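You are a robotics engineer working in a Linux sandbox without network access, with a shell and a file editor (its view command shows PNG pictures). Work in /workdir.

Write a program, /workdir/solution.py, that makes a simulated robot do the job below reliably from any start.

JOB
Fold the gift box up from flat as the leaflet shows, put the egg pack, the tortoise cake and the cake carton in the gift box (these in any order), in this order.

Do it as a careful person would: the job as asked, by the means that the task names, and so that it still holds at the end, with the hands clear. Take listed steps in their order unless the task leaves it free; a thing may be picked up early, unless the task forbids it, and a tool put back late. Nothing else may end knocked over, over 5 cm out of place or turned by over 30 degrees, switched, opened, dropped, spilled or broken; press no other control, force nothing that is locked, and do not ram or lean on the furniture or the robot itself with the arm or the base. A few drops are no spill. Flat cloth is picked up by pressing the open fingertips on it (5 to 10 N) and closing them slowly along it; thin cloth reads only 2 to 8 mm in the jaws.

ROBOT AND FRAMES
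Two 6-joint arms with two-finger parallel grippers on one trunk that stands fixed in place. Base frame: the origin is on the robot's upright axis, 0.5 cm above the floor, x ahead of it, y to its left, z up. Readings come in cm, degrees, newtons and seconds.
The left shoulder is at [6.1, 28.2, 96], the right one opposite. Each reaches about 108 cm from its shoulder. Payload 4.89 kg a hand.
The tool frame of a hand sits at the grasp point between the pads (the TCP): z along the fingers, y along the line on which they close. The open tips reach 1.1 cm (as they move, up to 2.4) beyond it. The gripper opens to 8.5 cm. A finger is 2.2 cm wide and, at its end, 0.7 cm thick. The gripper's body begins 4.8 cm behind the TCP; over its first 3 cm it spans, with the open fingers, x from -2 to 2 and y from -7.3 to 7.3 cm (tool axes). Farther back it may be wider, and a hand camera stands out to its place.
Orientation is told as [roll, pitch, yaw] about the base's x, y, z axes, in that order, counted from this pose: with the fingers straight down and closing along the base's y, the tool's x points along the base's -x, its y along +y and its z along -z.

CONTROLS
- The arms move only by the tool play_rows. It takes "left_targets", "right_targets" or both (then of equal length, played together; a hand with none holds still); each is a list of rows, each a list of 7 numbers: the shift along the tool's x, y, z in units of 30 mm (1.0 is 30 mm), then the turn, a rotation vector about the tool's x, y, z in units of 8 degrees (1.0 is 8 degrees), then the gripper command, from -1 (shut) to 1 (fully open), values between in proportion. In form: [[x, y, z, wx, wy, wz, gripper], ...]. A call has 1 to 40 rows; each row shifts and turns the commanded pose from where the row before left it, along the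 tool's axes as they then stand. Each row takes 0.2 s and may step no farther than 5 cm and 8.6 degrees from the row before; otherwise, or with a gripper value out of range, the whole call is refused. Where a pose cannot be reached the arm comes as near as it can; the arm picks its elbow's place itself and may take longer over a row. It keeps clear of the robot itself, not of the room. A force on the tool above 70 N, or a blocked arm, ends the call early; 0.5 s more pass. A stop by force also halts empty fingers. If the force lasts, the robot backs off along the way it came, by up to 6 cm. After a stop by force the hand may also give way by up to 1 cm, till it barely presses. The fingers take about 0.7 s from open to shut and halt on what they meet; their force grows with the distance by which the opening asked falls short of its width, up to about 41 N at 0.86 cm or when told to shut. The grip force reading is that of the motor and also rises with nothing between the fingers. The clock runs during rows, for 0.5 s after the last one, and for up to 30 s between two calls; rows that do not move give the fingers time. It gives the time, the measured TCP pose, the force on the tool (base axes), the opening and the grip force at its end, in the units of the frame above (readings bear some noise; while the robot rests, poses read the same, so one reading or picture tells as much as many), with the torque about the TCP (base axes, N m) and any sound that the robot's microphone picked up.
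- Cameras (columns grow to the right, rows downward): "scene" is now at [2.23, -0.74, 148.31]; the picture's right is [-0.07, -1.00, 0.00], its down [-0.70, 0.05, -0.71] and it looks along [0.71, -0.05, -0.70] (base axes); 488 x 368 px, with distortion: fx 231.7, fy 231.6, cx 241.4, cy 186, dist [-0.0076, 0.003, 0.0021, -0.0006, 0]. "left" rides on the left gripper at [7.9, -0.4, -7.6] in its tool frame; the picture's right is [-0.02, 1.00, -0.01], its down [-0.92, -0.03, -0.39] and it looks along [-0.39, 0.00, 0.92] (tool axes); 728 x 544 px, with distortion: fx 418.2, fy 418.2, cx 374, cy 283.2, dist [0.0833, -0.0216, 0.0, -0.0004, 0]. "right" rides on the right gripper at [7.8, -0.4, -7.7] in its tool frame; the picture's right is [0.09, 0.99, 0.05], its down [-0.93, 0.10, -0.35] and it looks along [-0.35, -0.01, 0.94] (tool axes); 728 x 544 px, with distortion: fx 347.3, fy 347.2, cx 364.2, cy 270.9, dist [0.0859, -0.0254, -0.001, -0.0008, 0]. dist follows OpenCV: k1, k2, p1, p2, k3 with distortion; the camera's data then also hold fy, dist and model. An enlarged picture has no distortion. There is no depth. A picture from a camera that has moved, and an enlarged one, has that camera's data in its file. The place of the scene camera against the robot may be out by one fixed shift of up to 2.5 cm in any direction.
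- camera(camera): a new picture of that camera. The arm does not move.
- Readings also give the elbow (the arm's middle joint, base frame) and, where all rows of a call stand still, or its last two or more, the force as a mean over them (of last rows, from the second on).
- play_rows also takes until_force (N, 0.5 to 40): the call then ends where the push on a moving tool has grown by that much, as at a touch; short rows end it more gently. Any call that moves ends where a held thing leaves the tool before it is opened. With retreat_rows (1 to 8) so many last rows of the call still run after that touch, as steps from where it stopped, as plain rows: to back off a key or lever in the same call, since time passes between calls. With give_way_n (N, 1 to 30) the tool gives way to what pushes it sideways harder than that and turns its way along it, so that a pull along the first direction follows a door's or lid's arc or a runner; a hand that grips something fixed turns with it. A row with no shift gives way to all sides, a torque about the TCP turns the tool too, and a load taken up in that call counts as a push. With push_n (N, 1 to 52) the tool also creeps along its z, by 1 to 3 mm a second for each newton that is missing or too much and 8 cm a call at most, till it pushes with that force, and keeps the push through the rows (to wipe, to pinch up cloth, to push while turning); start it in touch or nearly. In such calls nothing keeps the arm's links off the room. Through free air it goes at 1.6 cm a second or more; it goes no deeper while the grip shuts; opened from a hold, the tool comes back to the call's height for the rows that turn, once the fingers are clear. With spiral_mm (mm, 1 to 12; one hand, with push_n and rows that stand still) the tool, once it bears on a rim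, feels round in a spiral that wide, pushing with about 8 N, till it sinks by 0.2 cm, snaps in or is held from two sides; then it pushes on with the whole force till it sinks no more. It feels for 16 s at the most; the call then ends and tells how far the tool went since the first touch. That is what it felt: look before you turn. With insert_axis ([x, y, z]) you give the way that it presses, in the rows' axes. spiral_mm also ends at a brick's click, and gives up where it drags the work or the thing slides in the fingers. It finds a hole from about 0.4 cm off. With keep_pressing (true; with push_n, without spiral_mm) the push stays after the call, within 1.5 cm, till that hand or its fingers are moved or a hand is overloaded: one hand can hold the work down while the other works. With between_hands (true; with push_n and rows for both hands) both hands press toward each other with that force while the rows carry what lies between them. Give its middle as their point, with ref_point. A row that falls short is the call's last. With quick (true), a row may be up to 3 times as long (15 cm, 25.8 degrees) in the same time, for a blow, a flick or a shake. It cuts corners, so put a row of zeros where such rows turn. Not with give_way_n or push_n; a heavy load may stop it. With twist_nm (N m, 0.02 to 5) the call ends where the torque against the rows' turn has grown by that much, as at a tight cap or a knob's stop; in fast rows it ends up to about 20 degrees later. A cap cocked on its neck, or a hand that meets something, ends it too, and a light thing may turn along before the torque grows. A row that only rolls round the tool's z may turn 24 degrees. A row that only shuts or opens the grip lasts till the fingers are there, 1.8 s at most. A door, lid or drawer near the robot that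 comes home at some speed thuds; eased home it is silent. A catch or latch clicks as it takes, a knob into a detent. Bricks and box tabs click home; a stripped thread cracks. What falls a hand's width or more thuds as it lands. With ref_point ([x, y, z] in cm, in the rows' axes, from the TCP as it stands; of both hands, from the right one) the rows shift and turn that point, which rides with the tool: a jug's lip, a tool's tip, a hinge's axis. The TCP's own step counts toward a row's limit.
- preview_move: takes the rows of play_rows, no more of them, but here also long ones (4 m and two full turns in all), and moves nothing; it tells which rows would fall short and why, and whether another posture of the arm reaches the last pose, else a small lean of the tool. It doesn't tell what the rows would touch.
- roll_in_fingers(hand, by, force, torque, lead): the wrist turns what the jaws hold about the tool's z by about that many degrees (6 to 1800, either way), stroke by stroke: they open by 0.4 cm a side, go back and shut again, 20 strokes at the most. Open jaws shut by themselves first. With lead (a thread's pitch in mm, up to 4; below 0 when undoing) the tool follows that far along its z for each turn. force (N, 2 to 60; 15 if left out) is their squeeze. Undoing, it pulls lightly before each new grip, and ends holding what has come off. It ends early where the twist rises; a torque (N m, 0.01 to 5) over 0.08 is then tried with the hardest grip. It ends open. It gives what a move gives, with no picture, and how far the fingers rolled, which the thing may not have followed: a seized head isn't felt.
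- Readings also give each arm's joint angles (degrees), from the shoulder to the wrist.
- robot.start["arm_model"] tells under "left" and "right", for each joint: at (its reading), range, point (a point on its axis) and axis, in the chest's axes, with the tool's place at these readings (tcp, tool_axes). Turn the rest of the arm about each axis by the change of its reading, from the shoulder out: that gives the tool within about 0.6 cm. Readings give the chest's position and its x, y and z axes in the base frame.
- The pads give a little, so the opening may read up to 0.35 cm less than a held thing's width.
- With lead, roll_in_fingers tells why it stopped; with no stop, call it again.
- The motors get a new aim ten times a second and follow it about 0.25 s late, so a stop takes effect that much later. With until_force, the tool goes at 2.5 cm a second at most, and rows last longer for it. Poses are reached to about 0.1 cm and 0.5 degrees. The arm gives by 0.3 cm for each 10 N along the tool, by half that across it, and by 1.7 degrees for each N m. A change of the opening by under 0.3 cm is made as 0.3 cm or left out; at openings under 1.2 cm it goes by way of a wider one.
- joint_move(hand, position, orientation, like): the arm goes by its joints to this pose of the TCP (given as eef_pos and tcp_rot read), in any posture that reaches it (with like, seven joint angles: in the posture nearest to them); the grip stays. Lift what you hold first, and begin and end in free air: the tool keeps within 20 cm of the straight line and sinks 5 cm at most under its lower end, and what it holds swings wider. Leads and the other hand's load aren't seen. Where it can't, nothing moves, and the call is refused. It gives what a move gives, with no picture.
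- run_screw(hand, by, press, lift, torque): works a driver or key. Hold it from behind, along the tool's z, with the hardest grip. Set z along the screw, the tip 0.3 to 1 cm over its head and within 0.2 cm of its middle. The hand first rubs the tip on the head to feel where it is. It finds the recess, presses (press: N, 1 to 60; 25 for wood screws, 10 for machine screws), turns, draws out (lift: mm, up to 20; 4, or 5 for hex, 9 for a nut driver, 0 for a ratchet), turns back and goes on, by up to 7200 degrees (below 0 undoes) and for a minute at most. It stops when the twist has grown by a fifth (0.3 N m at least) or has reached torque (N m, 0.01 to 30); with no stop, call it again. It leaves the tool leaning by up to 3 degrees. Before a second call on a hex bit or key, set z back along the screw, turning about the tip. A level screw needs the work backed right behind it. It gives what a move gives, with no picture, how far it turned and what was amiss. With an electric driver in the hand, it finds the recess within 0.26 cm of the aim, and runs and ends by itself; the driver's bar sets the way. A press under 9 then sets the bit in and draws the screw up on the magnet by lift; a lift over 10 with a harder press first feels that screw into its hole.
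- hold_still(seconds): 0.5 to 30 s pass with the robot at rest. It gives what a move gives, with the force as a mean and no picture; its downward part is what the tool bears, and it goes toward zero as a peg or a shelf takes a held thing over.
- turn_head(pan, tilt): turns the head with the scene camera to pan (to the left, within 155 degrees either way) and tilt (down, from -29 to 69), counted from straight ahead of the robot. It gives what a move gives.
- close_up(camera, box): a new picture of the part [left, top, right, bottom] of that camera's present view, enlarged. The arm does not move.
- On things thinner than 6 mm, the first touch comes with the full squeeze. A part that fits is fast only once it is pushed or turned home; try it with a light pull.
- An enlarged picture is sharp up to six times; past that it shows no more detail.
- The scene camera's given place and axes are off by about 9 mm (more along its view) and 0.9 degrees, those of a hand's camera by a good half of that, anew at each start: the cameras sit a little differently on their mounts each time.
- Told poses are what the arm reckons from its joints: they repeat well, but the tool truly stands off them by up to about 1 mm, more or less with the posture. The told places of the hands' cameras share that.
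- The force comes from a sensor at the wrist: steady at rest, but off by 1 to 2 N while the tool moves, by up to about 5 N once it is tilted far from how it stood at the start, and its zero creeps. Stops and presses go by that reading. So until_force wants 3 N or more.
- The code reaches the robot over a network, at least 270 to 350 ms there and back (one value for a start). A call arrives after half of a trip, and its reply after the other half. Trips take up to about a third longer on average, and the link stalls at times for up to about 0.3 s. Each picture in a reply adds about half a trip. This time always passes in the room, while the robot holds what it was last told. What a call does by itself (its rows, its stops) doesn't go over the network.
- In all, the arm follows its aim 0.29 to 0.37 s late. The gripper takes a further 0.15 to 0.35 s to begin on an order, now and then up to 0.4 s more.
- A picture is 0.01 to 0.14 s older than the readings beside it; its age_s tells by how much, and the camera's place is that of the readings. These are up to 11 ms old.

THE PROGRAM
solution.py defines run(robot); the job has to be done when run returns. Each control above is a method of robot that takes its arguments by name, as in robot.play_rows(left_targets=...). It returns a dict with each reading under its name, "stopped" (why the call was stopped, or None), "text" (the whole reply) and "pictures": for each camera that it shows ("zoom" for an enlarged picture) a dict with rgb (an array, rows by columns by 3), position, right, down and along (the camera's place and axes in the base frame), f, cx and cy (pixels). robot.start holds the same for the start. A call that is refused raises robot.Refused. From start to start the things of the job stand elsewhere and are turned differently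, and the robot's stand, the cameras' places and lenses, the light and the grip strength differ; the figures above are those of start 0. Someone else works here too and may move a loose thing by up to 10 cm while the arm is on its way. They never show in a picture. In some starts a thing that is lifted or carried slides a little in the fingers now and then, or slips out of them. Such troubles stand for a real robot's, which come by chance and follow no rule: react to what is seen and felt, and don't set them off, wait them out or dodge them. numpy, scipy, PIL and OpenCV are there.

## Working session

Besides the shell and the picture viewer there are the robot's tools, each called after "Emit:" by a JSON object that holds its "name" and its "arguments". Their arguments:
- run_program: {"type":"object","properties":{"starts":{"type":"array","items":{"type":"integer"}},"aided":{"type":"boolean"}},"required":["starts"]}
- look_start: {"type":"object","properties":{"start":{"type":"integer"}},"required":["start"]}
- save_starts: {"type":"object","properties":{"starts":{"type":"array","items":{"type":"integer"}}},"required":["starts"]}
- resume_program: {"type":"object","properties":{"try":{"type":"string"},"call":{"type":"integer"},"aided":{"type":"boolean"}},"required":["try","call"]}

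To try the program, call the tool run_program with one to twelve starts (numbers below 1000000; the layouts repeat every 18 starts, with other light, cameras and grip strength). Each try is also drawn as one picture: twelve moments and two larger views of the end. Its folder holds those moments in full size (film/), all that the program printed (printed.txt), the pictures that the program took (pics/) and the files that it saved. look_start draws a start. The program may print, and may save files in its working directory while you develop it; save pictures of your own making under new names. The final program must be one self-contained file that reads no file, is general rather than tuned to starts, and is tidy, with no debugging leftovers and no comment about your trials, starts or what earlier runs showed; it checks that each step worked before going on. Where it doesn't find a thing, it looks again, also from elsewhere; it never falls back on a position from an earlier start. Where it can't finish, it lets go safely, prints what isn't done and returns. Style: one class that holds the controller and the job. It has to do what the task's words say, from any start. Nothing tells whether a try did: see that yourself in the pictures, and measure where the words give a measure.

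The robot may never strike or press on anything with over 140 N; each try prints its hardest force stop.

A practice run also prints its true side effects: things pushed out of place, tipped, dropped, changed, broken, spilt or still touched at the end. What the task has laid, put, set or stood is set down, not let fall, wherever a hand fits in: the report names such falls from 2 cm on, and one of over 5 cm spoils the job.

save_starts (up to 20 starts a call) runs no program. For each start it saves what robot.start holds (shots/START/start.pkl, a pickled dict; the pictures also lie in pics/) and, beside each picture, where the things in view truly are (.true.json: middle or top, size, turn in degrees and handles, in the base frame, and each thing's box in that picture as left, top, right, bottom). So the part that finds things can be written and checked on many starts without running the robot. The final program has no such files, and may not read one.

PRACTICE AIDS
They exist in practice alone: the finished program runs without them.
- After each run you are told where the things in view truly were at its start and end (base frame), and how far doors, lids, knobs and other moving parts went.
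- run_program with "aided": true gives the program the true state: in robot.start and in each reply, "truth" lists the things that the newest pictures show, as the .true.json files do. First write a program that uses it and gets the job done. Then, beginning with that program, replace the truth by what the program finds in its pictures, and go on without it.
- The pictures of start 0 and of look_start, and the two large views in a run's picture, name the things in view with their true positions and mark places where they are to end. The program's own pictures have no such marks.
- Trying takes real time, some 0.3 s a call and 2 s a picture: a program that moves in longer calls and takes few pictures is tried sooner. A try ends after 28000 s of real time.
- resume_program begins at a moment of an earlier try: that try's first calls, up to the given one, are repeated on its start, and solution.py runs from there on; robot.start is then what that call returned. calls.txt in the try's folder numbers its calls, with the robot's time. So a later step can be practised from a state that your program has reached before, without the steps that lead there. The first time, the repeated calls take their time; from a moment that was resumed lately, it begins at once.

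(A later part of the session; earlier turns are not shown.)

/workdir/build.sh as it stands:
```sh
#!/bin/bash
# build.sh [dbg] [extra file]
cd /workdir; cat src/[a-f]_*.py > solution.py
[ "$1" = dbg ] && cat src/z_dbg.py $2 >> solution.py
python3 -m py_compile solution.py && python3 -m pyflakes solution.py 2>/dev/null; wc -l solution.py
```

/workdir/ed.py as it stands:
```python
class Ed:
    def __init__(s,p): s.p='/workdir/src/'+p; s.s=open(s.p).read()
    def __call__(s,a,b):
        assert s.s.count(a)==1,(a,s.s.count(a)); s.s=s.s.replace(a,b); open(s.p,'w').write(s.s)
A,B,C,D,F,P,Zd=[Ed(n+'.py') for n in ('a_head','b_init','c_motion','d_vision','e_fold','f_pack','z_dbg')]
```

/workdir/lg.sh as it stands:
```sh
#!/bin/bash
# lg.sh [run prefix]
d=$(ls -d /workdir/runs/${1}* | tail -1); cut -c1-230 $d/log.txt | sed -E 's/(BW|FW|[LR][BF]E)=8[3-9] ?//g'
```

```bash
cd /workdir && cat src/e_fold.py
```

```text
    # ------------------------------------------------------------------ finding the box

    def find_blank(self):
        """Finds the blank and, roughly, the table's height with the head camera."""
        for head in (None, (0, 50), (-30, 50), (30, 50), (0, 30)):
            if head:
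                self.robot.turn_head(pan=head[0], tilt=head[1])
            view = self.picture('scene')
            guess, score = self.search('gift box', {**self.box, 'x': 65, 'y': 0, 'z': 0, 'yaw': -90}, view, 55, range(62, 90, 4))
            pose, support = self.fit('gift box', guess, [view], {**PLANAR, 'z': 5}, (2, 1, 0.5))
            if score > 0.8 and support > 0.55:
                self.box = pose
                return
        raise RuntimeError('the flat gift box was not found')

    def calibrate(self):
        """Feels the table's height, then fits the blank and both hand cameras' mounts to six views."""
        first, second = self.hands_by_distance()
        for _ in range(4):
            views = {}
            for hand in (first, second):
                self.go_to_see(hand, np.array([SIDE[hand] * 11, -2, 27]), tool(0))
            for hand in (second, first):
                views[hand] = self.picture(hand)
            guess, _ = self.search('gift box', self.box, views[first], 18, range(-4, 5, 2))
            pose, support = self.fit('gift box', guess, [views[first]], {**PLANAR, 'z': 4}, (1.5, 0.7, 0.3))
            if support < 0.3:
                self.find_blank()
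                continue
            self.box = pose
            spot = X * SIDE[first] * 7
            self.travel(first, spot + Z * 3, tool(0), 0)
            if not self.touch(first, spot - Z * 3):
                continue
            self.box['z'] += self.fingertips(first)[2] - CARD
            for hand in (first, second):
                for place, axes in ((np.array([SIDE[hand] * 14, -4, 14]), tool(0)), self.lookout(hand)):
                    self.go_to_see(hand, place, axes)
                    views[hand, place[2]] = self.picture(hand)
            free = {**PLANAR, **{(hand, i): 0.7 for hand in HANDS for i in range(6)}}
            pose, support = self.fit('gift box', self.box, list(views.values()), free, (2, 1, 0.4, 0.25))
            if support > 0.6:
                self.box, self.home, self.mounts = pose, place_of(pose), {key: pose[key] for key in self.mounts}
                return
        raise RuntimeError('the flat gift box could not be measured')

    def hands_by_distance(self):
        return sorted(HANDS, key=lambda hand: SIDE[hand] * self.box['y'])

    def lookout(self, hand):
        """The pose from which a hand watches its end of the box."""
        out = X * SIDE[hand]
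        if 'gift box' in self.to_do:
            return out * 12 + Z * 17, tool(90 * SIDE[hand])
        return out * 19 + Z * 17, tool(90 * SIDE[hand], 18, out)

    def go_to_see(self, hand, place, axes):
        """Takes the open hand to a viewpoint, or as near to it as the arm reaches."""
        homeward = self.to_box(np.add(self.reading['chest position'], -Y * SIDE[hand] * 42)) * [1, 1, 0]
        places = [place + homeward * share for share in np.arange(0, 0.2, 0.01)]
        self.travel(hand, next((p for p in places if self.spare_reach(hand, [(p, axes)]) > 0), place),
                    axes, OPEN, leeway=10)

    def read_creases(self, view, choices):
        """Takes the first choice of crease angles with which the box covers the card in the picture best."""
        masks = np.array([self.silhouette('gift box', {**self.box, **angles}, view) > 0 for angles in choices])
        anywhere = masks.any(0).astype(np.uint8)
        table = cv2.dilate(anywhere, np.ones((90, 90))) > cv2.dilate(anywhere, np.ones((15, 15)))
        card = tell_apart(view['colour'], masks.all(0) & (redness(view['colour']) > 0.5), table)
        cover = np.array([card[mask].sum() for mask in masks])
        self.box.update(choices[np.argmax(cover > cover.max() - 40)])

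    def look_at_box(self, hand, *creases):
        """Updates the box's place and creases from the hand's camera. Gives how far the box has moved."""
        before = self.to_base(X * 10), self.to_base(-X * 10)
        for attempt in range(6):
            place, axes = self.lookout(hand)
            self.go_to_see(hand, place + Z * 5 * (attempt // 2), axes)
            view = self.picture(hand)
            for choices in creases:
                self.read_creases(view, choices)
            angles = {key: 6 for key in (*WALLS, (hand, 'outer'), (hand, 'inner'))
                      if self.box[key] not in (0, 90) and 'gift box' in self.to_do}
            pose, support = self.fit('gift box', self.box, [view], {**PLANAR, **angles}, (1.2, 0.5, 0.25))
            if support < 0.6:
                guess, _ = self.search('gift box', self.box, view, 14, turns=range(-40, 41, 4))
                afresh = self.fit('gift box', guess, [view], {**PLANAR, **angles}, (3, 2, 1, 0.5, 0.25))
                pose, support = max((pose, support), afresh, key=lambda result: result[1])
            if support > 0.45:
                settled = np.linalg.norm(place_of(pose) - place_of(self.box)) < 2
                self.box = pose
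                if settled:
                    return np.linalg.norm([self.to_base(X * 10) - before[0], self.to_base(-X * 10) - before[1]], axis=1).max()
        raise RuntimeError('the gift box is not where or as it should be')

    # ------------------------------------------------------------------ folding

    def fold_box(self):
        """Follows the leaflet: long walls, ears, outer end walls, inner end walls."""
        near, far = self.hands_by_distance()
        for wall in sorted(WALLS, key=lambda wall: -min(self.spare_reach(near, self.wall_poses(near, wall)), 0)):
            self.bring_within_reach({near: self.wall_poses(near, wall)})
            self.fold_wall(near, wall)
        self.bring_within_reach({hand: self.end_poses(hand) for hand in HANDS})
        for hand in (near, far):
            self.fold_ears(hand)
        for hand in (far, near):
            self.raise_end(hand)
        for hand in (near, far):
            self.lock_end(hand)
        self.to_do.remove('gift box')

    def pin(self, hand, newtons, spot=None, lean=22):
        """Holds the floor down with shut fingers that lean away from the other hand."""
        out = X * SIDE[hand]
        axes = tool(90 * SIDE[hand], lean, out)
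        if spot is None:
            spot = out * (3.8 if self.box[hand, 'ridge'] else 4.5)
        if f'{hand}_still pressing with' in self.reading and np.linalg.norm(self.fingertips(hand) - spot) < 1.2:
            if self.pressing != (hand, newtons):
                self.press(hand, newtons)
            return
        self.go_to_see(OTHER[hand], *self.lookout(OTHER[hand]))
        for _ in range(4):
            self.travel(hand, spot + Z * 7, axes, 0)
            on_floor = (self.move(hand, (spot + Z * 1.2, axes, 0), until_force=8)
                        and self.touch(hand, spot - Z * 0.5) and self.fingertips(hand)[2] < 1.2)
            if on_floor:
                self.press(hand, newtons)
            if self.look_at_box(OTHER[hand]) < 1.2 and on_floor:
                return
        raise RuntimeError('the gift box could not be held down')

    @staticmethod
    def wall_poses(hand, wall):
        out, aside = Y * SIDE[wall], X * SIDE[hand] * 3.5
        return [(out * 13.3 - aside, tool(0)), (out * 12.3 - aside, tool(0, 20, out)),
                (out * 13.3 + aside, tool(0, 10, out))]

    @staticmethod
    def end_poses(hand):
        out = X * SIDE[hand]
        at_ears = [(out * x + Y * y, tool(0)) for x, y in ((12, 10), (12, -10), (6, 3.5), (6, -3.5))]
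        return at_ears + [(out * 22, tool(90 * SIDE[hand], 20, out))]

    def bring_within_reach(self, work):
        """Slides the blank to the front or back, into the room that a raised wall has freed, if the work needs it."""
        def spare(way):
            return min(self.spare_reach(hand, poses, Y * way) for hand, poses in work.items())

        if spare(0) > 0 or max(self.box[wall] for wall in WALLS) < 60:
            return
        hand, away = self.hands_by_distance()[0], -self.to_box(self.home)[1]
        front, back = (13.5 if self.box[wall] > 60 else 3 for wall in WALLS)
        way = max(sorted(np.linspace(-front, back, 55) - away, key=abs), key=lambda way: min(spare(way), 1))
        while away + way < -7 and way < -1:  # feel whether the table goes on that far
            front_edge = Y * (way - WALL_Y + 1.5)
            self.travel(hand, front_edge + Z * 0.7 + X * SIDE[hand] * (0 if way < -5 else 24), tool(0), 0)
            if self.touch(hand, self.waypoint(hand)[0] - Z * 1.4):
                break
            way += 2
        self.slide_box(Y * way)

    def slide_box(self, shift):
        """Draws the box over the table by a raised long wall."""
        goal, (hand, other) = self.to_base(shift), self.hands_by_distance()
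        axes = tool(90 * SIDE[hand])
        grip = max((Y * SIDE[wall] * WALL_Y + Z for wall in WALLS if self.box[wall] > 60),
                   key=lambda point: self.spare_reach(hand, [(point, axes), (point + shift, axes)]))
        for _ in range(3):
            way = self.to_box(goal)
            if np.linalg.norm(way) < 1:
                return
            place, watching = self.lookout(other)
            self.go_to_see(other, place + way + X * SIDE[other] * 4, watching)
            self.travel(hand, grip + Z * 5.5, axes, 4)
            if self.move(hand, (grip, axes, 4), until_force=6):
                self.set_opening(hand, 0)
                self.move(hand, (grip + way, axes, 0), step=1)
                self.set_opening(hand, 3)
                self.box.update(zip('xy', self.to_base(self.fingertips(hand) - grip)))
            self.look_at_box(hand)

    @staticmethod
    def side_at(point, axes, out):
        """The waypoint that has the inward narrow side of the shut fingertips at the point."""
        return point + axes[:, 0] * np.sign(axes[:, 0] @ out) * FINGER, axes, 0

    def lift_edge(self, hand, crease, length, out, yaw):
        """Presses shut fingers against the edge of a flat panel and takes it up by friction.

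        Gives the force that the panel then puts on them.
        """
        axes, start = tool(yaw), crease + out * (length + FINGER + 0.5)
        self.travel(hand, start + Z * 0.5, axes, 0)
        unloaded = self.force(hand)
        if not self.touch(hand, start - Z * 0.6):
            raise RuntimeError('there is no table beside the gift box')
        point = self.waypoint(hand)[0] - Z * 0.03 - out * 0.35
        for _ in range(12):
            point = point - out * 0.15
            self.move(hand, (point, axes, 0))
            if (self.force(hand) - unloaded) @ out > 7:
                break
        radius = WALL - (self.fingertips(hand) - point) @ out - 0.05
        bend = point - out * (FINGER + radius)
        pivot = bend - out * (length - WALL)
        path = [(bend + ray(out, Z, a) * radius, min(a, 20)) for a in (2, 4, 7, 11, 15, 20, 25)]
        path += [(pivot + turn(np.cross(out, Z), a) @ (path[-1][0] - pivot), 20) for a in range(5, 26, 5)]
        self.move(hand, *[self.side_at(edge, tool(yaw, lean, out), out) for edge, lean in path], step=0.7)
        return np.linalg.norm(self.force(hand) - unloaded)

    def fold_wall(self, hand, wall):
        """Bends a long wall so far over that it springs back upright."""
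        out, aside = Y * SIDE[wall], X * SIDE[hand] * 3.5
        crease, axes, over = out * WALL_Y + aside + Z * CARD / 2, tool(0, 10, out), 156

        def on_face(angle):
            return self.side_at(crease + ray(out, Z, angle) * 4 - ray(out, Z, angle + 90) * CARD / 2, axes, out)

        for _ in range(10):
            self.pin(OTHER[hand], FIRM, -aside - out * 2.3, 32)
            if self.box[wall] < 60:
                if self.lift_edge(hand, out * WALL_Y - aside, WALL, out, 0) < 2.8:
                    continue
                beside = out * (WALL_Y + 6) + Z * 2.5
                self.move(hand, *[self.side_at(point, axes, out) for point in (
                    beside - aside, beside + aside, beside + aside - Z * 1.8)], step=2)
            else:
                self.travel(hand, *self.side_at(crease + out * 6 + Z, axes, out))
            self.move(hand, *[self.side_at(crease + ray(out, Z, a) * 5.2 - Z * 1.3, axes, out) for a in range(25, 81, 6)],
                      *map(on_face, np.linspace(88, over, 9)))
            self.wait(CREASE_SECONDS)
            self.move(hand, *map(on_face, (140, 125, 110, 95, 75)))
            self.look_at_box(hand, [{wall: a} for a in range(120, -1, -4)])
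            if 80 < self.box[wall] < 102:
                return
            over = min(over + 4, 164)
        raise RuntimeError(f'the {wall} wall does not stay upright')

    def fold_ears(self, hand):
        """Swings both ears of one end so far in that they spring back square to their walls."""
        along, axes = X * SIDE[hand], tool(0)

        def on_ear(wall, angle):
            inward = -Y * SIDE[wall]
            behind = ray(along, inward, angle - 90)
            across, narrow = abs(behind[:2])
            finger = max(0.6 * across + 1.1 * narrow, 1.3 * across + 0.75 * narrow) + CARD / 2
            return along * EAR_X - inward * 6.4 + Z * 1.8 + ray(along, inward, angle) * 4.3 + behind * finger, axes, 0

        for _ in range(3):
            self.pin(OTHER[hand], LIGHT)
            for wall in WALLS:
                if self.box[hand, wall] < 60:
                    self.travel(hand, *on_ear(wall, -35), height=7.5)
                    self.move(hand, *[on_ear(wall, a) for a in np.linspace(-20, 146, 15)])
                    self.wait(CREASE_SECONDS)
                    self.move(hand, *[on_ear(wall, a) for a in (125, 105, 85, 65)])
            self.look_at_box(hand, *[[{(hand, wall): a} for a in (85, 0, -10, -20)] for wall in WALLS])
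            if all(self.box[hand, wall] > 60 for wall in WALLS):
                return
        raise RuntimeError(f'the {hand} ears do not stay in')

    @staticmethod
    def under_flap(out, angle):
        """A point somewhat below the free edge of an end flap that stands at the angle."""
        return out * END_X + ray(out, Z, angle) * (FLAP - 0.05) - Z * 1.7

    def raise_end(self, hand):
        """Lifts an end flap and stands its outer wall against the ears."""
        out, yaw = X * SIDE[hand], 90 * SIDE[hand]
        axes = tool(yaw, 15, out)
        for _ in range(6):
            self.pin(OTHER[hand], FIRM)
            if self.box[hand, 'outer'] < 10:
                for _ in range(2):  # the first lift curls the edge up for the second to get hold of
                    self.lift_edge(hand, out * END_X, FLAP, out, yaw)
                first = 45
            else:
                first = max(self.box[hand, 'outer'] - 6, 11)
                self.travel(hand, *self.side_at(self.under_flap(out, first) + out * 0.6, axes, out))
            self.move(hand, *[self.side_at(self.under_flap(out, a), axes, out) for a in np.linspace(first, 97, 12)])
            self.wait(2)
            self.move(hand, *[self.side_at(self.under_flap(out, a), axes, out) for a in (80, 65, 50, 38)])
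            self.look_at_box(hand, [{(hand, 'outer'): outer, (hand, 'inner'): inner}
                                    for inner in (8, 22) for outer in range(72, -1, -3)])
            if self.box[hand, 'outer'] > 28:
                return
        raise RuntimeError(f'the {hand} end wall does not come up')

    @staticmethod
    def astride(hand, inner, outer, height, lean=0):
        """The waypoint that has one finger inside and one outside an end wall, so far from the box's middle."""
        out = X * SIDE[hand]
        return out * (inner + outer) / 2 + Z * height, tool(0, lean, out), outer - inner

    def lock_end(self, hand):
        """Rolls the inner wall in over the ears and presses on the ridge until the tabs click."""
        ridge, clicks = X * SIDE[hand] * RIDGE_X + Z * OUTER, self.clicks
        rolled = {(hand, part): 90 for part in ('outer', 'ridge', 'inner', *WALLS)}
        straight = [{(hand, 'outer'): outer, (hand, 'ridge'): 0, (hand, 'inner'): 10} for outer in range(48, 9, -3)]
        for attempt in range(6):
            self.pin(OTHER[hand], LIGHT)
            if self.roll_in(hand) and self.squeeze_end(hand):
                self.travel(hand, ridge + Z, tool(90 * SIDE[hand]), 0, height=7.5)
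                self.touch(hand, ridge - Z * (0.5 + 0.15 * attempt), 6 + 4 * attempt)
            if self.clicks > clicks:
                self.box.update(rolled)
                return
            self.look_at_box(hand, [rolled, *straight])
        raise RuntimeError(f'the tabs of the {hand} end do not lock')

    def roll_in(self, hand):
        """One finger bends the inner wall down into the box while the other backs the outer wall."""
        if self.box[hand, 'ridge']:  # already curled: the outer finger dips to stand the wall up again
            over = [(15.5, 21.3, 5.8), (7.5, 13.3, 5.8)]
            down = [(7.3, 13.1, 4.7, 22), (6, 10, 4.95, 22), (6, 9.85, 4.5, 11)]
        else:
            arc = [(*self.under_flap(X, angle), min((angle - 28) / 6, 5.5)) for angle in range(28, 95, 6)]
            over = [(x + 1.3, x + 1.3 + opening, z) for x, _, z, opening in arc]
            over, down = over + [(8, 13.5, 8), (6.5, 12, 6.8), (6, 11.5, 5.6)], [(6, 11.3, 4.5)]
        down += [(6, 9.8, 4.2), (6.4, 9.8, 3.2), (7.4, 9.8, 2), (7.9, 9.75, 1.95)]
        over, down = ([self.astride(hand, *station) for station in path] for path in (over, down))
        self.travel(hand, *over[0])
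        return self.move(hand, *over[1:], step=1.2) and self.move(hand, *down, step=0.4, until_force=15)

    def squeeze_end(self, hand):
        """Squeezes the two walls together; True if they then lie against each other."""
        def jaws(*stations):
            for station in stations:
                self.move(hand, *[self.astride(hand, *station)] * 3, step=0.15)

        shut, apart = (RIDGE_X, RIDGE_X), (RIDGE_X - 0.8, RIDGE_X + 0.8)
        for _ in range(4):
            # Rising helps the tabs along the floor.
            jaws((8.2, 9.7, 2.2), (8.5, 9.7, 2.3), (8.5, 9.7, 2.65), (8.85, 9.7, 2.65), (8.85, 9.7, 3), (*shut, 3))
            if 0.3 < self.reading[hand + '_grip_width'] < 0.85:
                # Each release is a chance for the tabs to sink into their slots.
                jaws((*apart, 2.6), (*apart, 2.1), (*shut, 2.05), (*apart, 1.7), (*shut, 1.65), (*apart, 1.4))
                return True
            jaws((7.9, 9.75, 2.8), (7.9, 9.75, 1.9))
        return False
```

```bash
cd /workdir && cat src/f_pack.py src/z_dbg.py; cat dev/r20.py
```

```text
    # ------------------------------------------------------------------ packing

    def pack_sweets(self):
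        """Puts the carton and the eggs at the two ends of the box and the cake between them."""
        hand = next((hand for hand in HANDS if self.look_around(hand, 'cake carton') or self.sweets), None)
        if hand is None:
            raise RuntimeError('the sweets were not found')
        near = X * SIDE[hand]
        far_end = [(-near * 4 + Z, tool(0)), (-near * 4 + Z * 9, tool(0))]
        if self.spare_reach(hand, far_end) < 0:
            way = max(range(9), key=lambda way: min(self.spare_reach(hand, far_end, near * way), 2))
            self.slide_box(near * way)
        for name, end in (('cake carton', -near), ('egg pack', near), ('tortoise cake', None)):
            if self.pack(hand, name, end):
                self.to_do.remove(name)

    def pack(self, hand, name, end):
        """Takes one sweet to the box, as often as it takes to see it there."""
        placed = False
        for _ in range(10):
            if not self.locate(hand, name):
                return False
            if placed and self.in_box(name):
                break
            placed = self.pick(hand, name) and self.place(hand, name, end)
            if placed and end is not None:
                self.push_to_end(hand, name, end)
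        return self.in_box(name)

    def foot(self, name):
        return self.to_box(place_of(self.sweets[name])) * [1, 1, 0]

    def width(self, name):
        return SWEETS[name]['width'] * self.sweets[name]['scale']

    def in_box(self, name):
        return name in self.sweets and (abs(self.foot(name)[:2]) < [ROOM_X - 1.7, WALL_Y - 1.7]).all()

    def spot(self, name, view, around, span):
        """Looks for a sweet in a picture and notes its pose. Only a narrow search goes into the box."""
        avoid = [(self.to_base(X * x), 8) for x in (-5, 0, 5) if span > ROOM_X]
        if name == 'tortoise cake' and 'egg pack' in self.sweets:
            avoid.append((place_of(self.sweets['egg pack']), 4))
        pose = dict(zip('xyz', self.to_base(around + Z * TRAY_FLOOR)), yaw=0, scale=1)
        turns = range(0, SWEETS[name]['symmetry'], 6)
        pose, score = self.search(name, pose, view, span, turns=turns, scales=(0.93, 1, 1.07), avoid=avoid)
        if name == 'cake carton':
            pose, score = self.search(name, pose, view, 1, turns=range(-5, 6), scales=np.arange(0.86, 1.15, 0.02))
            found = score > 0.82
        else:
            pose, support = self.fit(name, pose, [view], {**PLANAR, 'scale': 0.1}, (0.45, 0.25))
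            found = score > (1 if span > ROOM_X else 0.5) and support > 0.7 and 0.85 < pose['scale'] < 1.15
        if not found or any(np.linalg.norm((place_of(pose) - place)[:2]) < radius for place, radius in avoid):
            return False
        self.sweets[name] = pose
        return True

    def look_around(self, hand, name):
        """Searches the table on the hand's side of the box, then the box, until the sweet is in view."""
        places = [(self.to_box(self.home) + [SIDE[hand] * x, y, 0], 20)
                  for x, y in ((34, -3), (34, -14), (34, 9), (20, 0), (34, 20), (48, 2))]
        if name in self.sweets:
            places.insert(0, (self.foot(name), 20))
        self.go_to_see(OTHER[hand], *self.lookout(OTHER[hand]))
        for place, span in places + [(0 * X, 8)]:
            self.go_to_see(hand, place + Z * 20, tool(0))
            view = self.picture(hand)
            if name in [other for other in self.to_do if self.spot(other, view, place, span)]:
                return True
        return False

    def look_at_sweet(self, hand, name):
        """Looks from close above where a sweet is expected. Gives how far off it is, or None."""
        expected = self.foot(name)
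        for height, axes in ((10, self.grip_axes(hand, name)), (17, tool(0))):
            self.go_to_see(hand, expected + Z * height, axes)
            if self.spot(name, self.picture(hand), expected, 4):
                return np.linalg.norm(self.foot(name) - expected)
        return None

    def locate(self, hand, name):
        """Looks until two pictures agree on where the sweet is; False if it is nowhere."""
        for _ in range(4):
            off = self.look_at_sweet(hand, name) if name in self.sweets else None
            if off is None and not self.look_around(hand, name):
                return False
            if off is not None and off < 1:
                break
        return True

    def grip_axes(self, hand, name):
        """Fingers across the sweet, with the camera toward the front and away from the box."""
        if name == 'tortoise cake':
            return tool(90 * SIDE[hand])
        middle = 45 * SIDE[hand]
        return tool((self.sweets[name]['yaw'] - self.box['yaw'] - middle) % 180 - 90 + middle)

    def pick(self, hand, name):
        """Takes a sweet from above with a measured squeeze; True if it is held."""
        sweet = SWEETS[name]
        foot, axes, width = self.foot(name), self.grip_axes(hand, name), self.width(name)
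        self.travel(hand, foot + Z * 7.5, axes, width + 1.3, height=0)
        free = self.move(hand, (foot + Z * (sweet['take'] + 1.2), axes, width + 1.3), until_force=4)
        if not free or self.touch(hand, foot + Z * sweet['take']):
            self.rise(hand, self.fingertips(hand)[2] + 0.2)
        if self.fingertips(hand)[2] < max(sweet['take'], 0.3) + 1:
            for more in (0, 0.15, 0.3, 0.45):
                self.set_opening(hand, width + 0.4)
                self.set_opening(hand, width - sweet['squeeze'] - more)
                if self.reading[hand + '_grasp_force'] > sweet['force']:
                    self.carrying = hand, name
                    return True
        self.release(hand, name)
        return False

    def carry(self, hand, name, point, axes):
        """Takes the held sweet high over the point, and notes where it was if it slips out."""
        here, old_axes, opening = self.waypoint(hand)
        height = CARRY + SWEETS[name]['leave']
        return self.move_held(hand, name, (here + Z * (height - here[2]), old_axes, opening),
                              (point + Z * (height - point[2]), axes, opening), step=2)

    def move_held(self, hand, name, *waypoints, **options):
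        """Moves with a sweet. False, and the place noted, if it has slipped out."""
        if self.carrying and not self.move(hand, *waypoints, **options):
            if 'left the tool' in self.reading['stopped'] and self.reading[hand + '_grasp_force'] < SWEETS[name]['force'] / 2:
                self.carrying = None
                self.sweets[name].update(zip('xy', self.measured(hand)[0]))
        return bool(self.carrying)

    def set_down(self, hand, name, point, axes):
        """Lowers the held sweet until the fingertips are at the point; False if it is lost or in the way of something."""
        if not (self.carry(hand, name, point, axes)
                and self.move_held(hand, name, (point, axes, self.opening[hand]), until_force=4)):
            return False
        miss = self.fingertips(hand) - point
        return np.linalg.norm(miss[:2]) < 0.8 and miss[2] < 1.6

    def release(self, hand, name):
        self.set_opening(hand, self.width(name) + 0.9)
        self.carrying = None
        self.rise(hand, 9)

    def put_back(self, hand, name):
        self.set_down(hand, name, self.foot(name) + Z * SWEETS[name]['take'], self.grip_axes(hand, name))
        self.release(hand, name)

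    def place(self, hand, name, end):
        """Sets the held sweet on the floor of the box, toward an end or else in the gap; True if it got there."""
        if end is None:
            sides = [self.foot(other)[0] - np.sign(self.foot(other)[0]) * self.width(other) / 2
                     for other in SWEETS if other not in self.to_do]
            spot, axes = X * (sum(sides) / 2 if len(sides) == 2 else 0), self.grip_axes(hand, name)
        else:
            spot, axes = end * (ROOM_X - 2.8 - self.width(name) / 2), tool(0)
        self.carry(hand, name, spot if self.in_box(name) else X * SIDE[hand] * 16, axes)
        for _ in range(2):
            if self.carrying:
                self.look_at_box(OTHER[hand])
            if self.set_down(hand, name, spot + Z * SWEETS[name]['leave'], axes):
                self.release(hand, name)
                self.sweets[name].update(zip('xy', self.to_base(spot)), yaw=self.box['yaw'] + 90)
                return True
        self.put_back(hand, name)
        return False

    def push_to_end(self, hand, name, end):
        """Slides a sweet up to the end wall, where there was no room for a finger."""
        axes, foot, half = tool(90 * SIDE[hand]), self.foot(name), self.width(name) / 2
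        behind, way = foot - end * (half + FINGER) + Z * 0.6, end * (ROOM_X - 0.15 - half - foot @ end)
        self.travel(hand, behind - end * 0.7 + Z * 6.5, axes, 2, height=9)
        if self.move(hand, (behind - end * 0.7, axes, 2), until_force=5):
            self.move(hand, (behind + way, axes, 2), step=0.4, until_force=8)
            self.move(hand, (self.waypoint(hand)[0] - end * 0.8, axes, 2))
            self.sweets[name].update(zip('xy', self.to_base(foot + way)))
        self.rise(hand, 9)


def run(robot):
    GiftBoxJob(robot).run()


# ---- debug wrapper
import pickle, time, sys
def fmt(v, n=2): return '(' + ','.join(f'{x:.{n}f}' for x in v) + ')'
STD = set(pickle.load(open('/workdir/shots/0/start.pkl', 'rb'))) | {'truth'}
VERBOSE = []
class Spy:
    def __init__(s, robot): s.r = robot; s.start = robot.start; s.Refused = robot.Refused; s.truth = {}; s.n = 0; s.log = open('log.txt', 'w'); s.t = 0
    def say(s, *a): print(f'{s.n:3d} {s.t:4.0f}', *a, file=s.log, flush=True)
    def __getattr__(s, name):
        def call(**kw):
            r = getattr(s.r, name)(**kw); s.n += 1; s.t = r.get('t', s.t)
            for t in r.get('truth', []): s.truth[t['name']] = t
            if r.get('stopped') and 'as was asked' not in r['stopped']: s.say('!! STOP', r['stopped'][:150])
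            for k, v in r.items():
                if k not in STD and not any(w in k for w in ('mean force', 'joints allow', 'still pressing', 'stopped in row', 'taken', 'stops so far')): s.say('!!', k, str(v)[:260])
            for l in r['text'].split('\n'):
                if l.strip() and l.split(':')[0] not in r and name != 'camera': s.say('!! text', l[:200])
            return r
        return call
    def hinges(s):
        return ' '.join(''.join(w[0] for w in n.split()[2:]).upper() + f"={t['now']:.0f}" for n, t in sorted(s.truth.items()) if 'now' in t and 'gift' in n and abs(t['now']) > 0.5)
class Dbg(GiftBoxJob):
    def err(s, name, p):
        t = s.robot.truth.get(name)
        if not t: return f"at {fmt(place_of(p))} {p['yaw']:.1f}"
        return f"err={fmt((place_of(p) - [*t['centre'][:2], t['foot_top_z'][0]]) @ s.frame)} yaw{(p['yaw'] - t['yaw'] + 90) % 180 - 90:+.1f}"
    def fit(s, name, pose, views, free, *a):
        p, q = super().fit(name, pose, views, free, *a)
        s.robot.say('     fit', name, views[0]['camera'], s.err(name, p), f'q={q:.2f}', ' '.join(f"{k if isinstance(k, str) else k[1]}={p[k]:.2f}" for k in free if k not in ('x', 'y', 'z', 'yaw')))
        return p, q
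    def search(s, name, *a, **k):
        p, q = super().search(name, *a, **k); s.robot.say('     search', name, f'{q:.2f}'); return p, q
    def picture(s, camera, *a):
        v = super().picture(camera, *a); s.save(f'pic{s.robot.n}', {k: x for k, x in v.items() if k != 'colour'}); return v
    def save(s, tag, view=None):
        pickle.dump(({k: v for k, v in s.__dict__.items() if k not in ('robot', 'reading')}, view, s.robot.truth), open(tag + '.pkl', 'wb'))
    def set_opening(s, hand, opening):
        a = s.reading[hand + '_grip_width'], s.reading[hand + '_grasp_force']
        super().set_opening(hand, opening); s.robot.say('     grip', a, f'ask {opening:.2f}', s.reading[hand + '_grip_width'], s.reading[hand + '_grasp_force'], 'tips', fmt(s.fingertips(hand)))
    def move(s, hand, *w, **k):
        r = super().move(hand, *w, **k); d = s.fingertips(hand) - s.waypoint(hand)[0]
        if sys._getframe(1).f_code.co_name in VERBOSE: s.robot.say('       mv', fmt(s.fingertips(hand), 1), 'w', s.reading[hand + '_grip_width'], s.reading[hand + '_grasp_force'], 'F', fmt(s.force(hand), 0), s.robot.hinges() if 'gift box' in s.to_do else '')
        if (np.linalg.norm(d) > 0.6 or np.linalg.norm(s.force(hand)) > 20) and 'push_n' not in k: s.robot.say('!! off', hand, sys._getframe(1).f_code.co_name, 'aim', fmt(s.waypoint(hand)[0], 1), 'by', fmt(d, 1), 'F', fmt(s.force(hand), 0))
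        return r
    def things(s):
        return ' '.join(f"{n[:3]}{fmt(s.to_box(np.array([*t['centre'][:2], t['foot_top_z'][0]])), 1)}y{(t['yaw'] - s.box['yaw']) % 180:.0f}t{t['tilt']}" for n, t in s.robot.truth.items() if n in SWEETS)
def traced(name):
    f = getattr(GiftBoxJob, name)
    def g(s, *a, **k):
        s.save(f'at{s.robot.n}'); n = s.robot.n
        r = f(s, *a, **k)
        s.robot.say(f'{name}@{n}', *[x for x in a if isinstance(x, str)], '->', r if not isinstance(r, float) else round(r, 1), '|', s.robot.hinges() if 'gift box' in s.to_do or name.endswith('sweets') else s.things())
        return r
    setattr(Dbg, name, g)
for _n in 'calibrate pin slide_box lift_edge fold_wall fold_ears raise_end roll_in squeeze_end lock_end pack_sweets locate pick place put_back push_to_end wait'.split():
    if hasattr(GiftBoxJob, _n): traced(_n)
def restore(job, path, n):
    job.__dict__.update(pickle.load(open(f'/workdir/runs/{path}/at{n}.pkl', 'rb'))[0]); job.robot.n = n
def run(robot):
    Dbg(Spy(robot)).run()
def run(robot):
    VERBOSE.extend(['roll_in', 'jaws', 'touch', 'press'])
    j = Dbg(Spy(robot)); restore(j, '034_start14', 139)
    j.lock_end('right')
    j.pin('right', LIGHT); j.roll_in('left'); hand = 'left'
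    for stage in [(8.2, 9.7, 2.2), (7.4, 9.8, 2), (6.4, 9.8, 3.2), (6, 10.5, 4.5), (6, 12, 6), (6, 14, 9), (6, 14, 12)]: j.move('left', *[j.astride('left', *stage)] * 3)
    j.look_at_box('left', [{('left', part): 90 for part in ('outer', 'ridge', 'inner', *WALLS)}] + [{(hand, 'outer'): outer, (hand, 'ridge'): 0, (hand, 'inner'): 10} for outer in range(48, 9, -3)])
    j.lock_end("left"); j.to_do.remove("gift box"); VERBOSE.clear(); j.pack_sweets(); j.let_go()
```

```bash
cd /workdir && python3 - <<'E'
from ed import *
F("""        straight = [{(hand, 'outer'): outer, (hand, 'ridge'): 0, (hand, 'inner'): 10} for outer in range(48, 9, -3)]
""","""        sprung = [{(hand, 'outer'): outer, (hand, 'ridge'): ridge, (hand, 'inner'): inner}
                  for ridge, inner in ((55, 38), (0, 10)) for outer in range(66, 9, -3)]
""")
F("[rolled, *straight]","[rolled, *sprung]")
s=open('dev/r20.py').read()
s=s.replace("[{(hand, 'outer'): outer, (hand, 'ridge'): 0, (hand, 'inner'): 10} for outer in range(48, 9, -3)]","[{(hand, 'outer'): outer, (hand, 'ridge'): ridge, (hand, 'inner'): inner} for ridge, inner in ((55, 38), (0, 10)) for outer in range(66, 9, -3)]")
open('dev/r20.py','w').write(s)
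E
./build.sh dbg dev/r20.py; ls runs | tail -12
```

```text
1071 solution.py
034_start3
034_start4
034_start7
034_start9
035_start4
036_start4
037_start4
038_start14
039_start14
040_start14
041_start14
042_start14
```

Emit:
{"name": "resume_program", "arguments": {"try": "034_start14", "call": 138, "aided": true}}

```text
start 14: the program ran to its end; ended at 603 s after 132 calls; force stops 0; side effects: none; picture: runs/043_start14/film.png
truly, at the start (base frame, cm): gift box middle [45.5, -13.2, 73.2], turned -87.0 degrees; egg pack middle [51.8, 21.6, 76.2], turned 121.0 degrees; gift box inside top [45.9, -13.2, 73.3], turned -87.0 degrees; tortoise cake middle [42.9, 22.1, 74.9], turned -36.0 degrees; cake carton middle [34.1, 20.7, 75.3], turned 17.0 degrees; gift box back wall middle [54.4, -12.7, 73.2], turned to 0.0 degrees (shut 90.0, open 0.0); gift box right back ear middle [54.9, -24.9, 73.2], turned to 0.0 degrees (shut 90.0, open 0.0); gift box right outer wall middle [46.1, -25.4, 73.2], turned to 0.0 degrees (shut 90.0, open 0.0); gift box right wall top middle [46.3, -28.2, 73.2], turned to 0.0 degrees (shut 90.0, open 0.0); gift box right inner wall middle [46.4, -31.0, 73.2], turned to 0.0 degrees (shut 90.0, open 0.0); gift box left back ear middle [53.6, -0.6, 73.2], turned to 0.0 degrees (shut 90.0, open 0.0); gift box front wall middle [36.5, -13.7, 73.2], turned to 0.0 degrees (shut 90.0, open 0.0); gift box leaflet middle [79.0, -7.7, 86.4], turned -83.0 degrees; gift box right front ear middle [37.3, -25.8, 73.2], turned to 0.0 degrees (shut 90.0, open 0.0); gift box left outer wall middle [44.8, -1.0, 73.2], turned to 0.0 degrees (shut 90.0, open 0.0); gift box left wall top middle [44.7, 1.8, 73.2], turned to 0.0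 degrees (shut 90.0, open 0.0)
truly, at the end (base frame, cm): gift box middle [45.9, -14.5, 73.2], turned -87.0 degrees; egg pack middle [45.6, -8.3, 76.0], turned -177.0 degrees; gift box inside top [46.3, -14.5, 73.3], turned -87.0 degrees; tortoise cake middle [45.9, -14.7, 74.7], turned -36.0 degrees; cake carton middle [46.4, -21.1, 75.1], turned 4.0 degrees; gift box right wall top middle [46.4, -23.9, 78.4], turned to 88.9 degrees (shut 90.0, open 0.0); gift box left wall top middle [45.4, -5.1, 78.4], turned to 88.6 degrees (shut 90.0, open 0.0); gift box front wall middle [39.5, -14.9, 75.8], turned to 88.9 degrees (shut 90.0, open 0.0); gift box back wall middle [52.3, -14.1, 75.8], turned to 88.9 degrees (shut 90.0, open 0.0); gift box right inner wall middle [46.4, -23.6, 75.9], turned to 90.4 degrees (shut 90.0, open 0.0); gift box right outer wall middle [46.4, -24.1, 75.8], turned to 89.5 degrees (shut 90.0, open 0.0); gift box left inner wall middle [45.4, -5.4, 75.9], turned to 90.6 degrees (shut 90.0, open 0.0); gift box left outer wall middle [45.3, -4.9, 75.8], turned to 89.5 degrees (shut 90.0, open 0.0); gift box right front ear middle [42.8, -24.0, 75.7], turned to 89.6 degrees (shut 90.0, open 0.0); gift box left front ear middle [41.8, -5.4, 75.7], turned to 89.6 degrees (shut 90.0, open 0.0); gift box left back ear middle [48.9, -5.0, 75.7], turned to 89.6 degrees (shut 90.0, open 0.0)
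truly, parts that move: gift box back wall turns from 90 (shut) to 0 (open) degrees: 0 at the start, 0 to 89.4 on the way, 88.9 at the end; gift box right back ear turns from 90 (shut) to 0 (open) degrees: 0 at the start, 0 to 94.7 on the way, 89.6 at the end; gift box right outer wall turns from 90 (shut) to 0 (open) degrees: 0 at the start, 0 to 90.8 on the way, 89.5 at the end; gift box right wall top turns from 90 (shut) to 0 (open) degrees: 0 at the start, 0 to 101.4 on the way, 88.9 at the end; gift box right inner wall turns from 90 (shut) to 0 (open) degrees: 0 at the start, 0 to 106.2 on the way, 90.4 at the end; gift box left back ear turns from 90 (shut) to 0 (open) degrees: 0 at the start, 0 to 90 on the way, 89.6 at the end; gift box front wall turns from 90 (shut) to 0 (open) degrees: 0 at the start, 0 to 89.4 on the way, 88.9 at the end; gift box right front ear turns from 90 (shut) to 0 (open) degrees: 0 at the start, 0 to 93.6 on the way, 89.6 at the end
```

```bash
cd /workdir && ./lg.sh 043 | cut -c1-200
```

```text
140  313        mv (-5.5,0.2,0.5) w 0.0 32.9 F (1,-1,15) LIW=6 LOW=40 LWT=6 RIW=7 RWT=4
140  313 pin@139 left -> None | LIW=6 LOW=40 LWT=6 RIW=7 RWT=4
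142  322        mv (8.9,0.0,5.6) w 5.56 0.2 F (1,-1,1) LIW=6 LOW=40 LWT=6 RBE=95 RFE=94 RIW=20 ROW=91 RWT=70
143  325        mv (8.8,0.1,1.9) w 1.67 1.8 F (-3,-0,2) LIW=6 LOW=40 LWT=6 RBE=90 RFE=90 RIW=61 ROW=90 RWT=101
143  325 roll_in@140 right -> True | LIW=6 LOW=40 LWT=6 RBE=90 RFE=90 RIW=61 ROW=90 RWT=101
144  327        mv (8.9,-0.0,2.1) w 1.57 3.5 F (-6,-0,-3) LIW=6 LOW=40 LWT=6 RBE=90 RFE=90 RIW=64 ROW=89 RWT=100
145  329        mv (9.0,-0.0,2.2) w 1.43 12.3 F (-5,-0,-1) LIW=6 LOW=40 LWT=6 RBE=90 RFE=90 RIW=74 ROW=89 RWT=92
146  331        mv (9.1,0.0,2.4) w 1.27 6.5 F (-4,-1,-4) LIW=6 LOW=41 LWT=6 RBE=90 RFE=90 RIW=83 ROW=89 RWT=86
147  333        mv (9.3,0.0,2.4) w 1.05 9.9 F (-5,-1,-3) LIW=6 LOW=41 LWT=5 RBE=90 RFE=90 RIW=96 ROW=89 RWT=77
148  335        mv (9.3,0.0,2.8) w 0.81 2.8 F (-3,-1,-4) LIW=6 LOW=41 LWT=5 RBE=90 RFE=90 RIW=103 ROW=90 RWT=73
149  336        mv (9.5,0.0,2.8) w 0.65 38.9 F (-4,-1,-5) LIW=6 LOW=41 LWT=5 RBE=90 RFE=90 RIW=106 ROW=90 RWT=74
150  338        mv (9.5,0.0,2.5) w 1.65 0.1 F (0,-1,-0) LIW=6 LOW=41 LWT=5 RBE=90 RFE=90 RIW=100 ROW=90 RWT=79
151  340        mv (9.5,0.1,2.0) w 1.65 0.0 F (-0,-1,-0) LIW=6 LOW=41 LWT=5 RBE=90 RFE=90 RIW=99 ROW=90 RWT=80
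152  342        mv (9.5,0.0,2.1) w 0.65 43.2 F (-0,1,-0) LIW=6 LOW=41 LWT=5 RBE=90 RFE=90 RIW=100 ROW=90 RWT=81
153  344        mv (9.5,0.1,1.6) w 1.65 0.2 F (0,-0,-0) LIW=6 LOW=41 LWT=5 RBE=90 RFE=90 RIW=98 ROW=90 RWT=81
154  346        mv (9.5,0.0,1.6) w 0.65 43.3 F (1,0,-0) LIW=6 LOW=41 LWT=5 RBE=90 RFE=90 RIW=98 ROW=90 RWT=83
155  348        mv (9.5,0.1,1.3) w 1.59 0.0 F (-0,-1,0) LIW=6 LOW=41 LWT=5 RBE=90 RFE=90 RIW=96 ROW=90 RWT=83
155  348 squeeze_end@143 right -> True | LIW=6 LOW=41 LWT=5 RBE=90 RFE=90 RIW=96 ROW=90 RWT=83
157  353 !! heard click, click
157  353        mv (9.5,0.1,5.4) w 0.0 34.7 F (0,-0,0) LIW=6 LOW=41 LWT=5 RBE=90 RFE=90 RIW=90 ROW=89 RWT=89
157  353 lock_end@139 right -> None | LIW=6 LOW=41 LWT=5 RBE=90 RFE=90 RIW=90 ROW=89 RWT=89
162  365        mv (3.8,-0.0,0.6) w 0.0 32.8 F (0,-0,0) LIW=6 LOW=41 LWT=5 RBE=90 RFE=90 RIW=90 ROW=90 RWT=89
163  367        mv (3.8,0.0,0.6) w 0.0 32.7 F (-1,-3,15) LIW=6 LOW=41 LWT=5 RBE=90 RFE=90 RIW=90 ROW=90 RWT=89
165  368      fit gift box left err=(-0.01,0.06,0.05) yaw+0.3 q=0.86 front=86.59 back=87.19 outer=42.27 inner=10.30
165  368 pin@157 right -> None | LIW=6 LOW=41 LWT=5 RBE=90 RFE=90 RIW=90 ROW=90 RWT=89
167  378        mv (-8.8,-0.2,5.5) w 5.56 0.2 F (0,1,2) LBE=90 LFE=90 LIW=17 LOW=90 LWT=72 RBE=90 RFE=90 RIW=90 ROW=90 RWT=89
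168  382        mv (-8.8,-0.2,1.9) w 1.84 1.2 F (3,0,4) LBE=90 LFE=90 LIW=57 LOW=90 LWT=103 RBE=90 RFE=90 RIW=90 ROW=90 RWT=89
168  382 roll_in@165 left -> True | LBE=90 LFE=90 LIW=57 LOW=90 LWT=103 RBE=90 RFE=90 RIW=90 ROW=90 RWT=89
177  397      fit gift box left err=(-0.11,0.09,0.05) yaw+0.4 q=0.81 front=86.74 back=87.50 outer=52.32 inner=32.79
177  397 pin@177 right -> None | LIW=32 LOW=51 LWT=57 RBE=90 RFE=90 RIW=90 ROW=90 RWT=89
180  406        mv (-10.4,-0.0,5.8) w 5.72 0.0 F (-0,1,1) LIW=35 LOW=72 LWT=68 RBE=90 RFE=90 RIW=90 ROW=90 RWT=89
181  412 !! STOP stopped in row 22 (left hand): the held thing left the tool; the commanded pose is now the measured one
182  413        mv (-8.8,0.0,2.0) w 1.89 0.9 F (2,1,0) LFE=90 LIW=58 LOW=90 LWT=102 RBE=90 RFE=90 RIW=90 ROW=89 RWT=89
182  413 roll_in@177 left -> True | LFE=90 LIW=58 LOW=90 LWT=102 RBE=90 RFE=90 RIW=90 ROW=89 RWT=89
183  414        mv (-8.9,-0.0,2.1) w 1.57 2.2 F (3,1,-2) LFE=90 LIW=64 LOW=89 LWT=100 RBE=90 RFE=90 RIW=90 ROW=89 RWT=89
184  416        mv (-9.0,-0.0,2.2) w 1.4 10.9 F (6,1,0) LFE=90 LIW=73 LOW=89 LWT=92 RBE=90 RFE=90 RIW=90 ROW=89 RWT=89
185  418        mv (-9.0,-0.0,2.5) w 1.24 4.8 F (5,2,-5) LFE=90 LIW=84 LOW=89 LWT=85 RBE=90 RFE=90 RIW=90 ROW=89 RWT=89
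186  421 !! STOP stopped in row 4 (left hand): the held thing left the tool; the commanded pose is now the measured one
187  422        mv (-9.3,-0.0,2.7) w 0.81 0.0 F (0,0,0) LFE=90 LIW=94 LOW=90 LWT=85 RBE=90 RFE=90 RIW=90 ROW=89 RWT=89
188  424        mv (-9.3,-0.0,3.0) w 0.81 0.0 F (0,0,0) LFE=90 LIW=94 LOW=90 LWT=86 RBE=90 RFE=90 RIW=90 ROW=89 RWT=89
189  426        mv (-9.3,-0.0,3.1) w 0.65 42.3 F (2,1,1) LFE=90 LIW=95 LOW=90 LWT=86 RBE=90 RFE=90 RIW=90 ROW=89 RWT=89
190  428        mv (-9.4,-0.0,2.7) w 1.59 0.0 F (0,-0,0) LFE=90 LIW=93 LOW=90 LWT=86 RBE=90 RFE=90 RIW=90 ROW=89 RWT=89
191  430        mv (-9.4,0.0,2.1) w 1.59 0.0 F (0,0,0) LFE=90 LIW=93 LOW=90 LWT=86 RBE=90 RFE=90 RIW=90 ROW=89 RWT=89
192  432        mv (-9.4,0.0,2.1) w 0.65 42.9 F (-0,1,2) LFE=90 LIW=93 LOW=90 LWT=88 RBE=90 RFE=90 RIW=90 ROW=89 RWT=89
193  435 !! heard click, click
193  435        mv (-9.4,0.0,1.7) w 1.59 0.0 F (0,0,0) LFE=90 LIW=91 LOW=90 LWT=88 RBE=90 RFE=90 RIW=90 ROW=90 RWT=89
194  437        mv (-9.4,0.0,1.7) w 0.65 42.4 F (0,0,3) LFE=90 LIW=92 LOW=90 LWT=88 RBE=90 RFE=90 RIW=90 ROW=90 RWT=89
195  438        mv (-9.4,-0.0,1.4) w 1.59 0.1 F (0,1,0) LFE=90 LIW=91 LOW=90 LWT=88 RBE=90 RFE=90 RIW=90 ROW=90 RWT=89
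195  438 squeeze_end@182 left -> True | LFE=90 LIW=91 LOW=90 LWT=88 RBE=90 RFE=90 RIW=90 ROW=90 RWT=89
197  444        mv (-9.3,-0.0,5.4) w 0.0 32.9 F (0,0,1) LFE=90 LIW=91 LOW=90 LWT=88 RBE=90 RFE=90 RIW=90 ROW=90 RWT=89
197  444 lock_end@177 left -> None | LFE=90 LIW=91 LOW=90 LWT=88 RBE=90 RFE=90 RIW=90 ROW=90 RWT=89
200  451      search cake carton 0.79
200  451      search cake carton 0.83
200  451      search egg pack 1.42
200  451      fit egg pack left err=(0.11,-0.25,0.10) yaw+0.2 q=1.00 scale=1.01
200  451      search tortoise cake 1.64
200  451      fit tortoise cake left err=(0.12,0.13,0.10) yaw+35.9 q=0.94 scale=1.08
202  457      search cake carton 0.91
202  457      search cake carton 0.97
202  457 locate@200 left cake carton -> True | egg(-35.5,8.0,0.3)y28t0 tor(-36.5,-0.9,0.3)y51t0 cak(-35.6,-9.8,0.3)y104t0
206  467      grip (5.81, 0.1) ask 4.90 4.89 0.1 tips (-35.62,-9.67,1.65)
207  468      grip (4.89, 0.1) ask 4.00 4.32 16.2 tips (-35.65,-9.71,1.78)
207  468 pick@202 left cake carton -> True | egg(-35.5,8.0,0.3)y28t0 tor(-36.5,-0.9,0.3)y51t0 cak(-35.6,-9.8,0.3)y104t0
210  474      fit gift box right err=(0.13,-0.03,0.05) yaw+0.8 q=0.54 
210  474      search gift box 1.46
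210  474      fit gift box right err=(1.71,0.16,0.05) yaw+0.6 q=0.36 
213  483      grip (4.32, 17.0) ask 5.40 5.43 0.1 tips (4.01,0.12,1.54)
214  485 place@207 left cake carton -> True | egg(-35.7,8.2,0.3)y27t0 tor(-36.8,-0.7,0.3)y50t0 cak(4.0,0.1,0.1)y90t0
219  497 push_to_end@214 left cake carton -> None | egg(-35.7,8.2,0.3)y27t0 tor(-36.8,-0.7,0.3)y50t0 cak(6.6,0.1,0.1)y90t0
221  501      search cake carton 0.81
221  501      search cake carton 0.93
221  501 locate@219 left cake carton -> True | egg(-35.7,8.2,0.3)y27t0 tor(-36.8,-0.7,0.3)y50t0 cak(6.6,0.1,0.1)y90t0
224  507      search egg pack 1.57
224  507      fit egg pack left err=(-0.15,-0.02,0.10) yaw+0.2 q=0.87 scale=1.01
224  507 locate@221 left egg pack -> True | egg(-35.7,8.2,0.3)y27t0 tor(-36.8,-0.7,0.3)y50t0 cak(6.6,0.1,0.1)y90t0
228  515      grip (6.45, 0.1) ask 5.48 5.51 0.2 tips (-35.75,8.22,1.57)
229  517      grip (5.51, 0.2) ask 4.58 4.91 20.9 tips (-35.73,8.21,1.64)
229  517 pick@224 left egg pack -> True | egg(-35.7,8.3,0.3)y27t0 tor(-36.8,-0.7,0.3)y50t0 cak(6.6,0.1,0.1)y90t0
232  522      fit gift box right err=(0.17,-0.02,0.05) yaw+0.9 q=0.53 
232  522      search gift box 1.41
232  522      fit gift box right err=(0.17,-0.01,0.05) yaw+0.9 q=0.52 
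235  531      grip (4.91, 20.4) ask 5.98 5.97 0.1 tips (-3.64,0.02,1.39)
236  533 place@229 left egg pack -> True | egg(-3.7,0.2,0.1)y90t0 tor(-36.9,-0.6,0.3)y50t0 cak(6.4,0.1,0.1)y90t0
241  545 push_to_end@236 left egg pack -> None | egg(-6.4,0.0,0.1)y89t0 tor(-36.9,-0.6,0.3)y50t0 cak(6.4,0.1,0.1)y90t0
243  549      search egg pack 1.30
243  549      fit egg pack left err=(-0.02,-0.16,0.30) yaw+0.3 q=0.84 scale=1.01
243  549 locate@241 left egg pack -> True | egg(-6.4,0.0,0.1)y89t0 tor(-36.9,-0.6,0.3)y50t0 cak(6.4,0.1,0.1)y90t0
245  553      search tortoise cake 1.63
245  553      fit tortoise cake left err=(0.16,0.01,0.10) yaw+35.2 q=0.86 scale=1.08
245  553 locate@243 left tortoise cake -> True | egg(-6.4,0.0,0.1)y89t0 tor(-36.9,-0.6,0.3)y50t0 cak(6.4,0.1,0.1)y90t0
250  563      grip (6.91, 0.1) ask 6.02 6.05 0.1 tips (-36.68,-0.38,0.54)
251  565      grip (6.05, 0.1) ask 5.17 5.16 1.2 tips (-36.67,-0.39,0.56)
252  566      grip (5.16, 1.2) ask 6.02 6.05 0.1 tips (-36.67,-0.39,0.56)
253  569      grip (6.05, 0.1) ask 5.02 5.08 0.2 tips (-36.66,-0.39,0.52)
254  570      grip (5.08, 0.2) ask 6.02 5.99 0.1 tips (-36.68,-0.39,0.54)
255  573      grip (5.99, 0.1) ask 4.87 5.0 0.2 tips (-36.66,-0.41,0.63)
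256  574      grip (5.0, 0.2) ask 6.02 6.05 0.1 tips (-36.68,-0.38,0.61)
257  576      grip (6.05, 0.1) ask 4.72 4.75 4.8 tips (-36.66,-0.39,0.60)
257  576 pick@245 left tortoise cake -> True | egg(-6.4,0.0,0.1)y89t0 tor(-36.9,-0.5,0.3)y50t0 cak(6.4,0.1,0.1)y90t0
261  583      fit gift box right err=(0.17,-0.01,0.05) yaw+0.9 q=0.57 
261  583      search gift box 1.27
261  583      fit gift box right err=(0.16,-0.02,0.05) yaw+1.0 q=0.55 
264  592      grip (4.75, 4.1) ask 6.52 6.48 0.2 tips (0.21,-0.08,0.45)
265  594 place@257 left tortoise cake -> True | egg(-6.4,0.0,0.1)y89t0 tor(0.0,-0.1,0.1)y50t0 cak(6.4,-0.0,0.1)y90t0
267  595      search tortoise cake 1.32
267  595      fit tortoise cake left err=(0.09,0.05,0.30) yaw+35.9 q=0.65 scale=1.09
269  599      search tortoise cake 1.22
269  599      fit tortoise cake left err=(-0.20,0.14,0.30) yaw+35.7 q=0.96 scale=1.00
269  599 locate@265 left tortoise cake -> True | egg(-6.4,0.0,0.1)y89t0 tor(0.0,-0.1,0.1)y50t0 cak(6.4,-0.0,0.1)y90t0
269  599 pack_sweets@197 -> None | LBE=90 LFE=90 LIW=91 LOW=90 LWT=89 RBE=90 RFE=90 RIW=90 ROW=90 RWT=89
```

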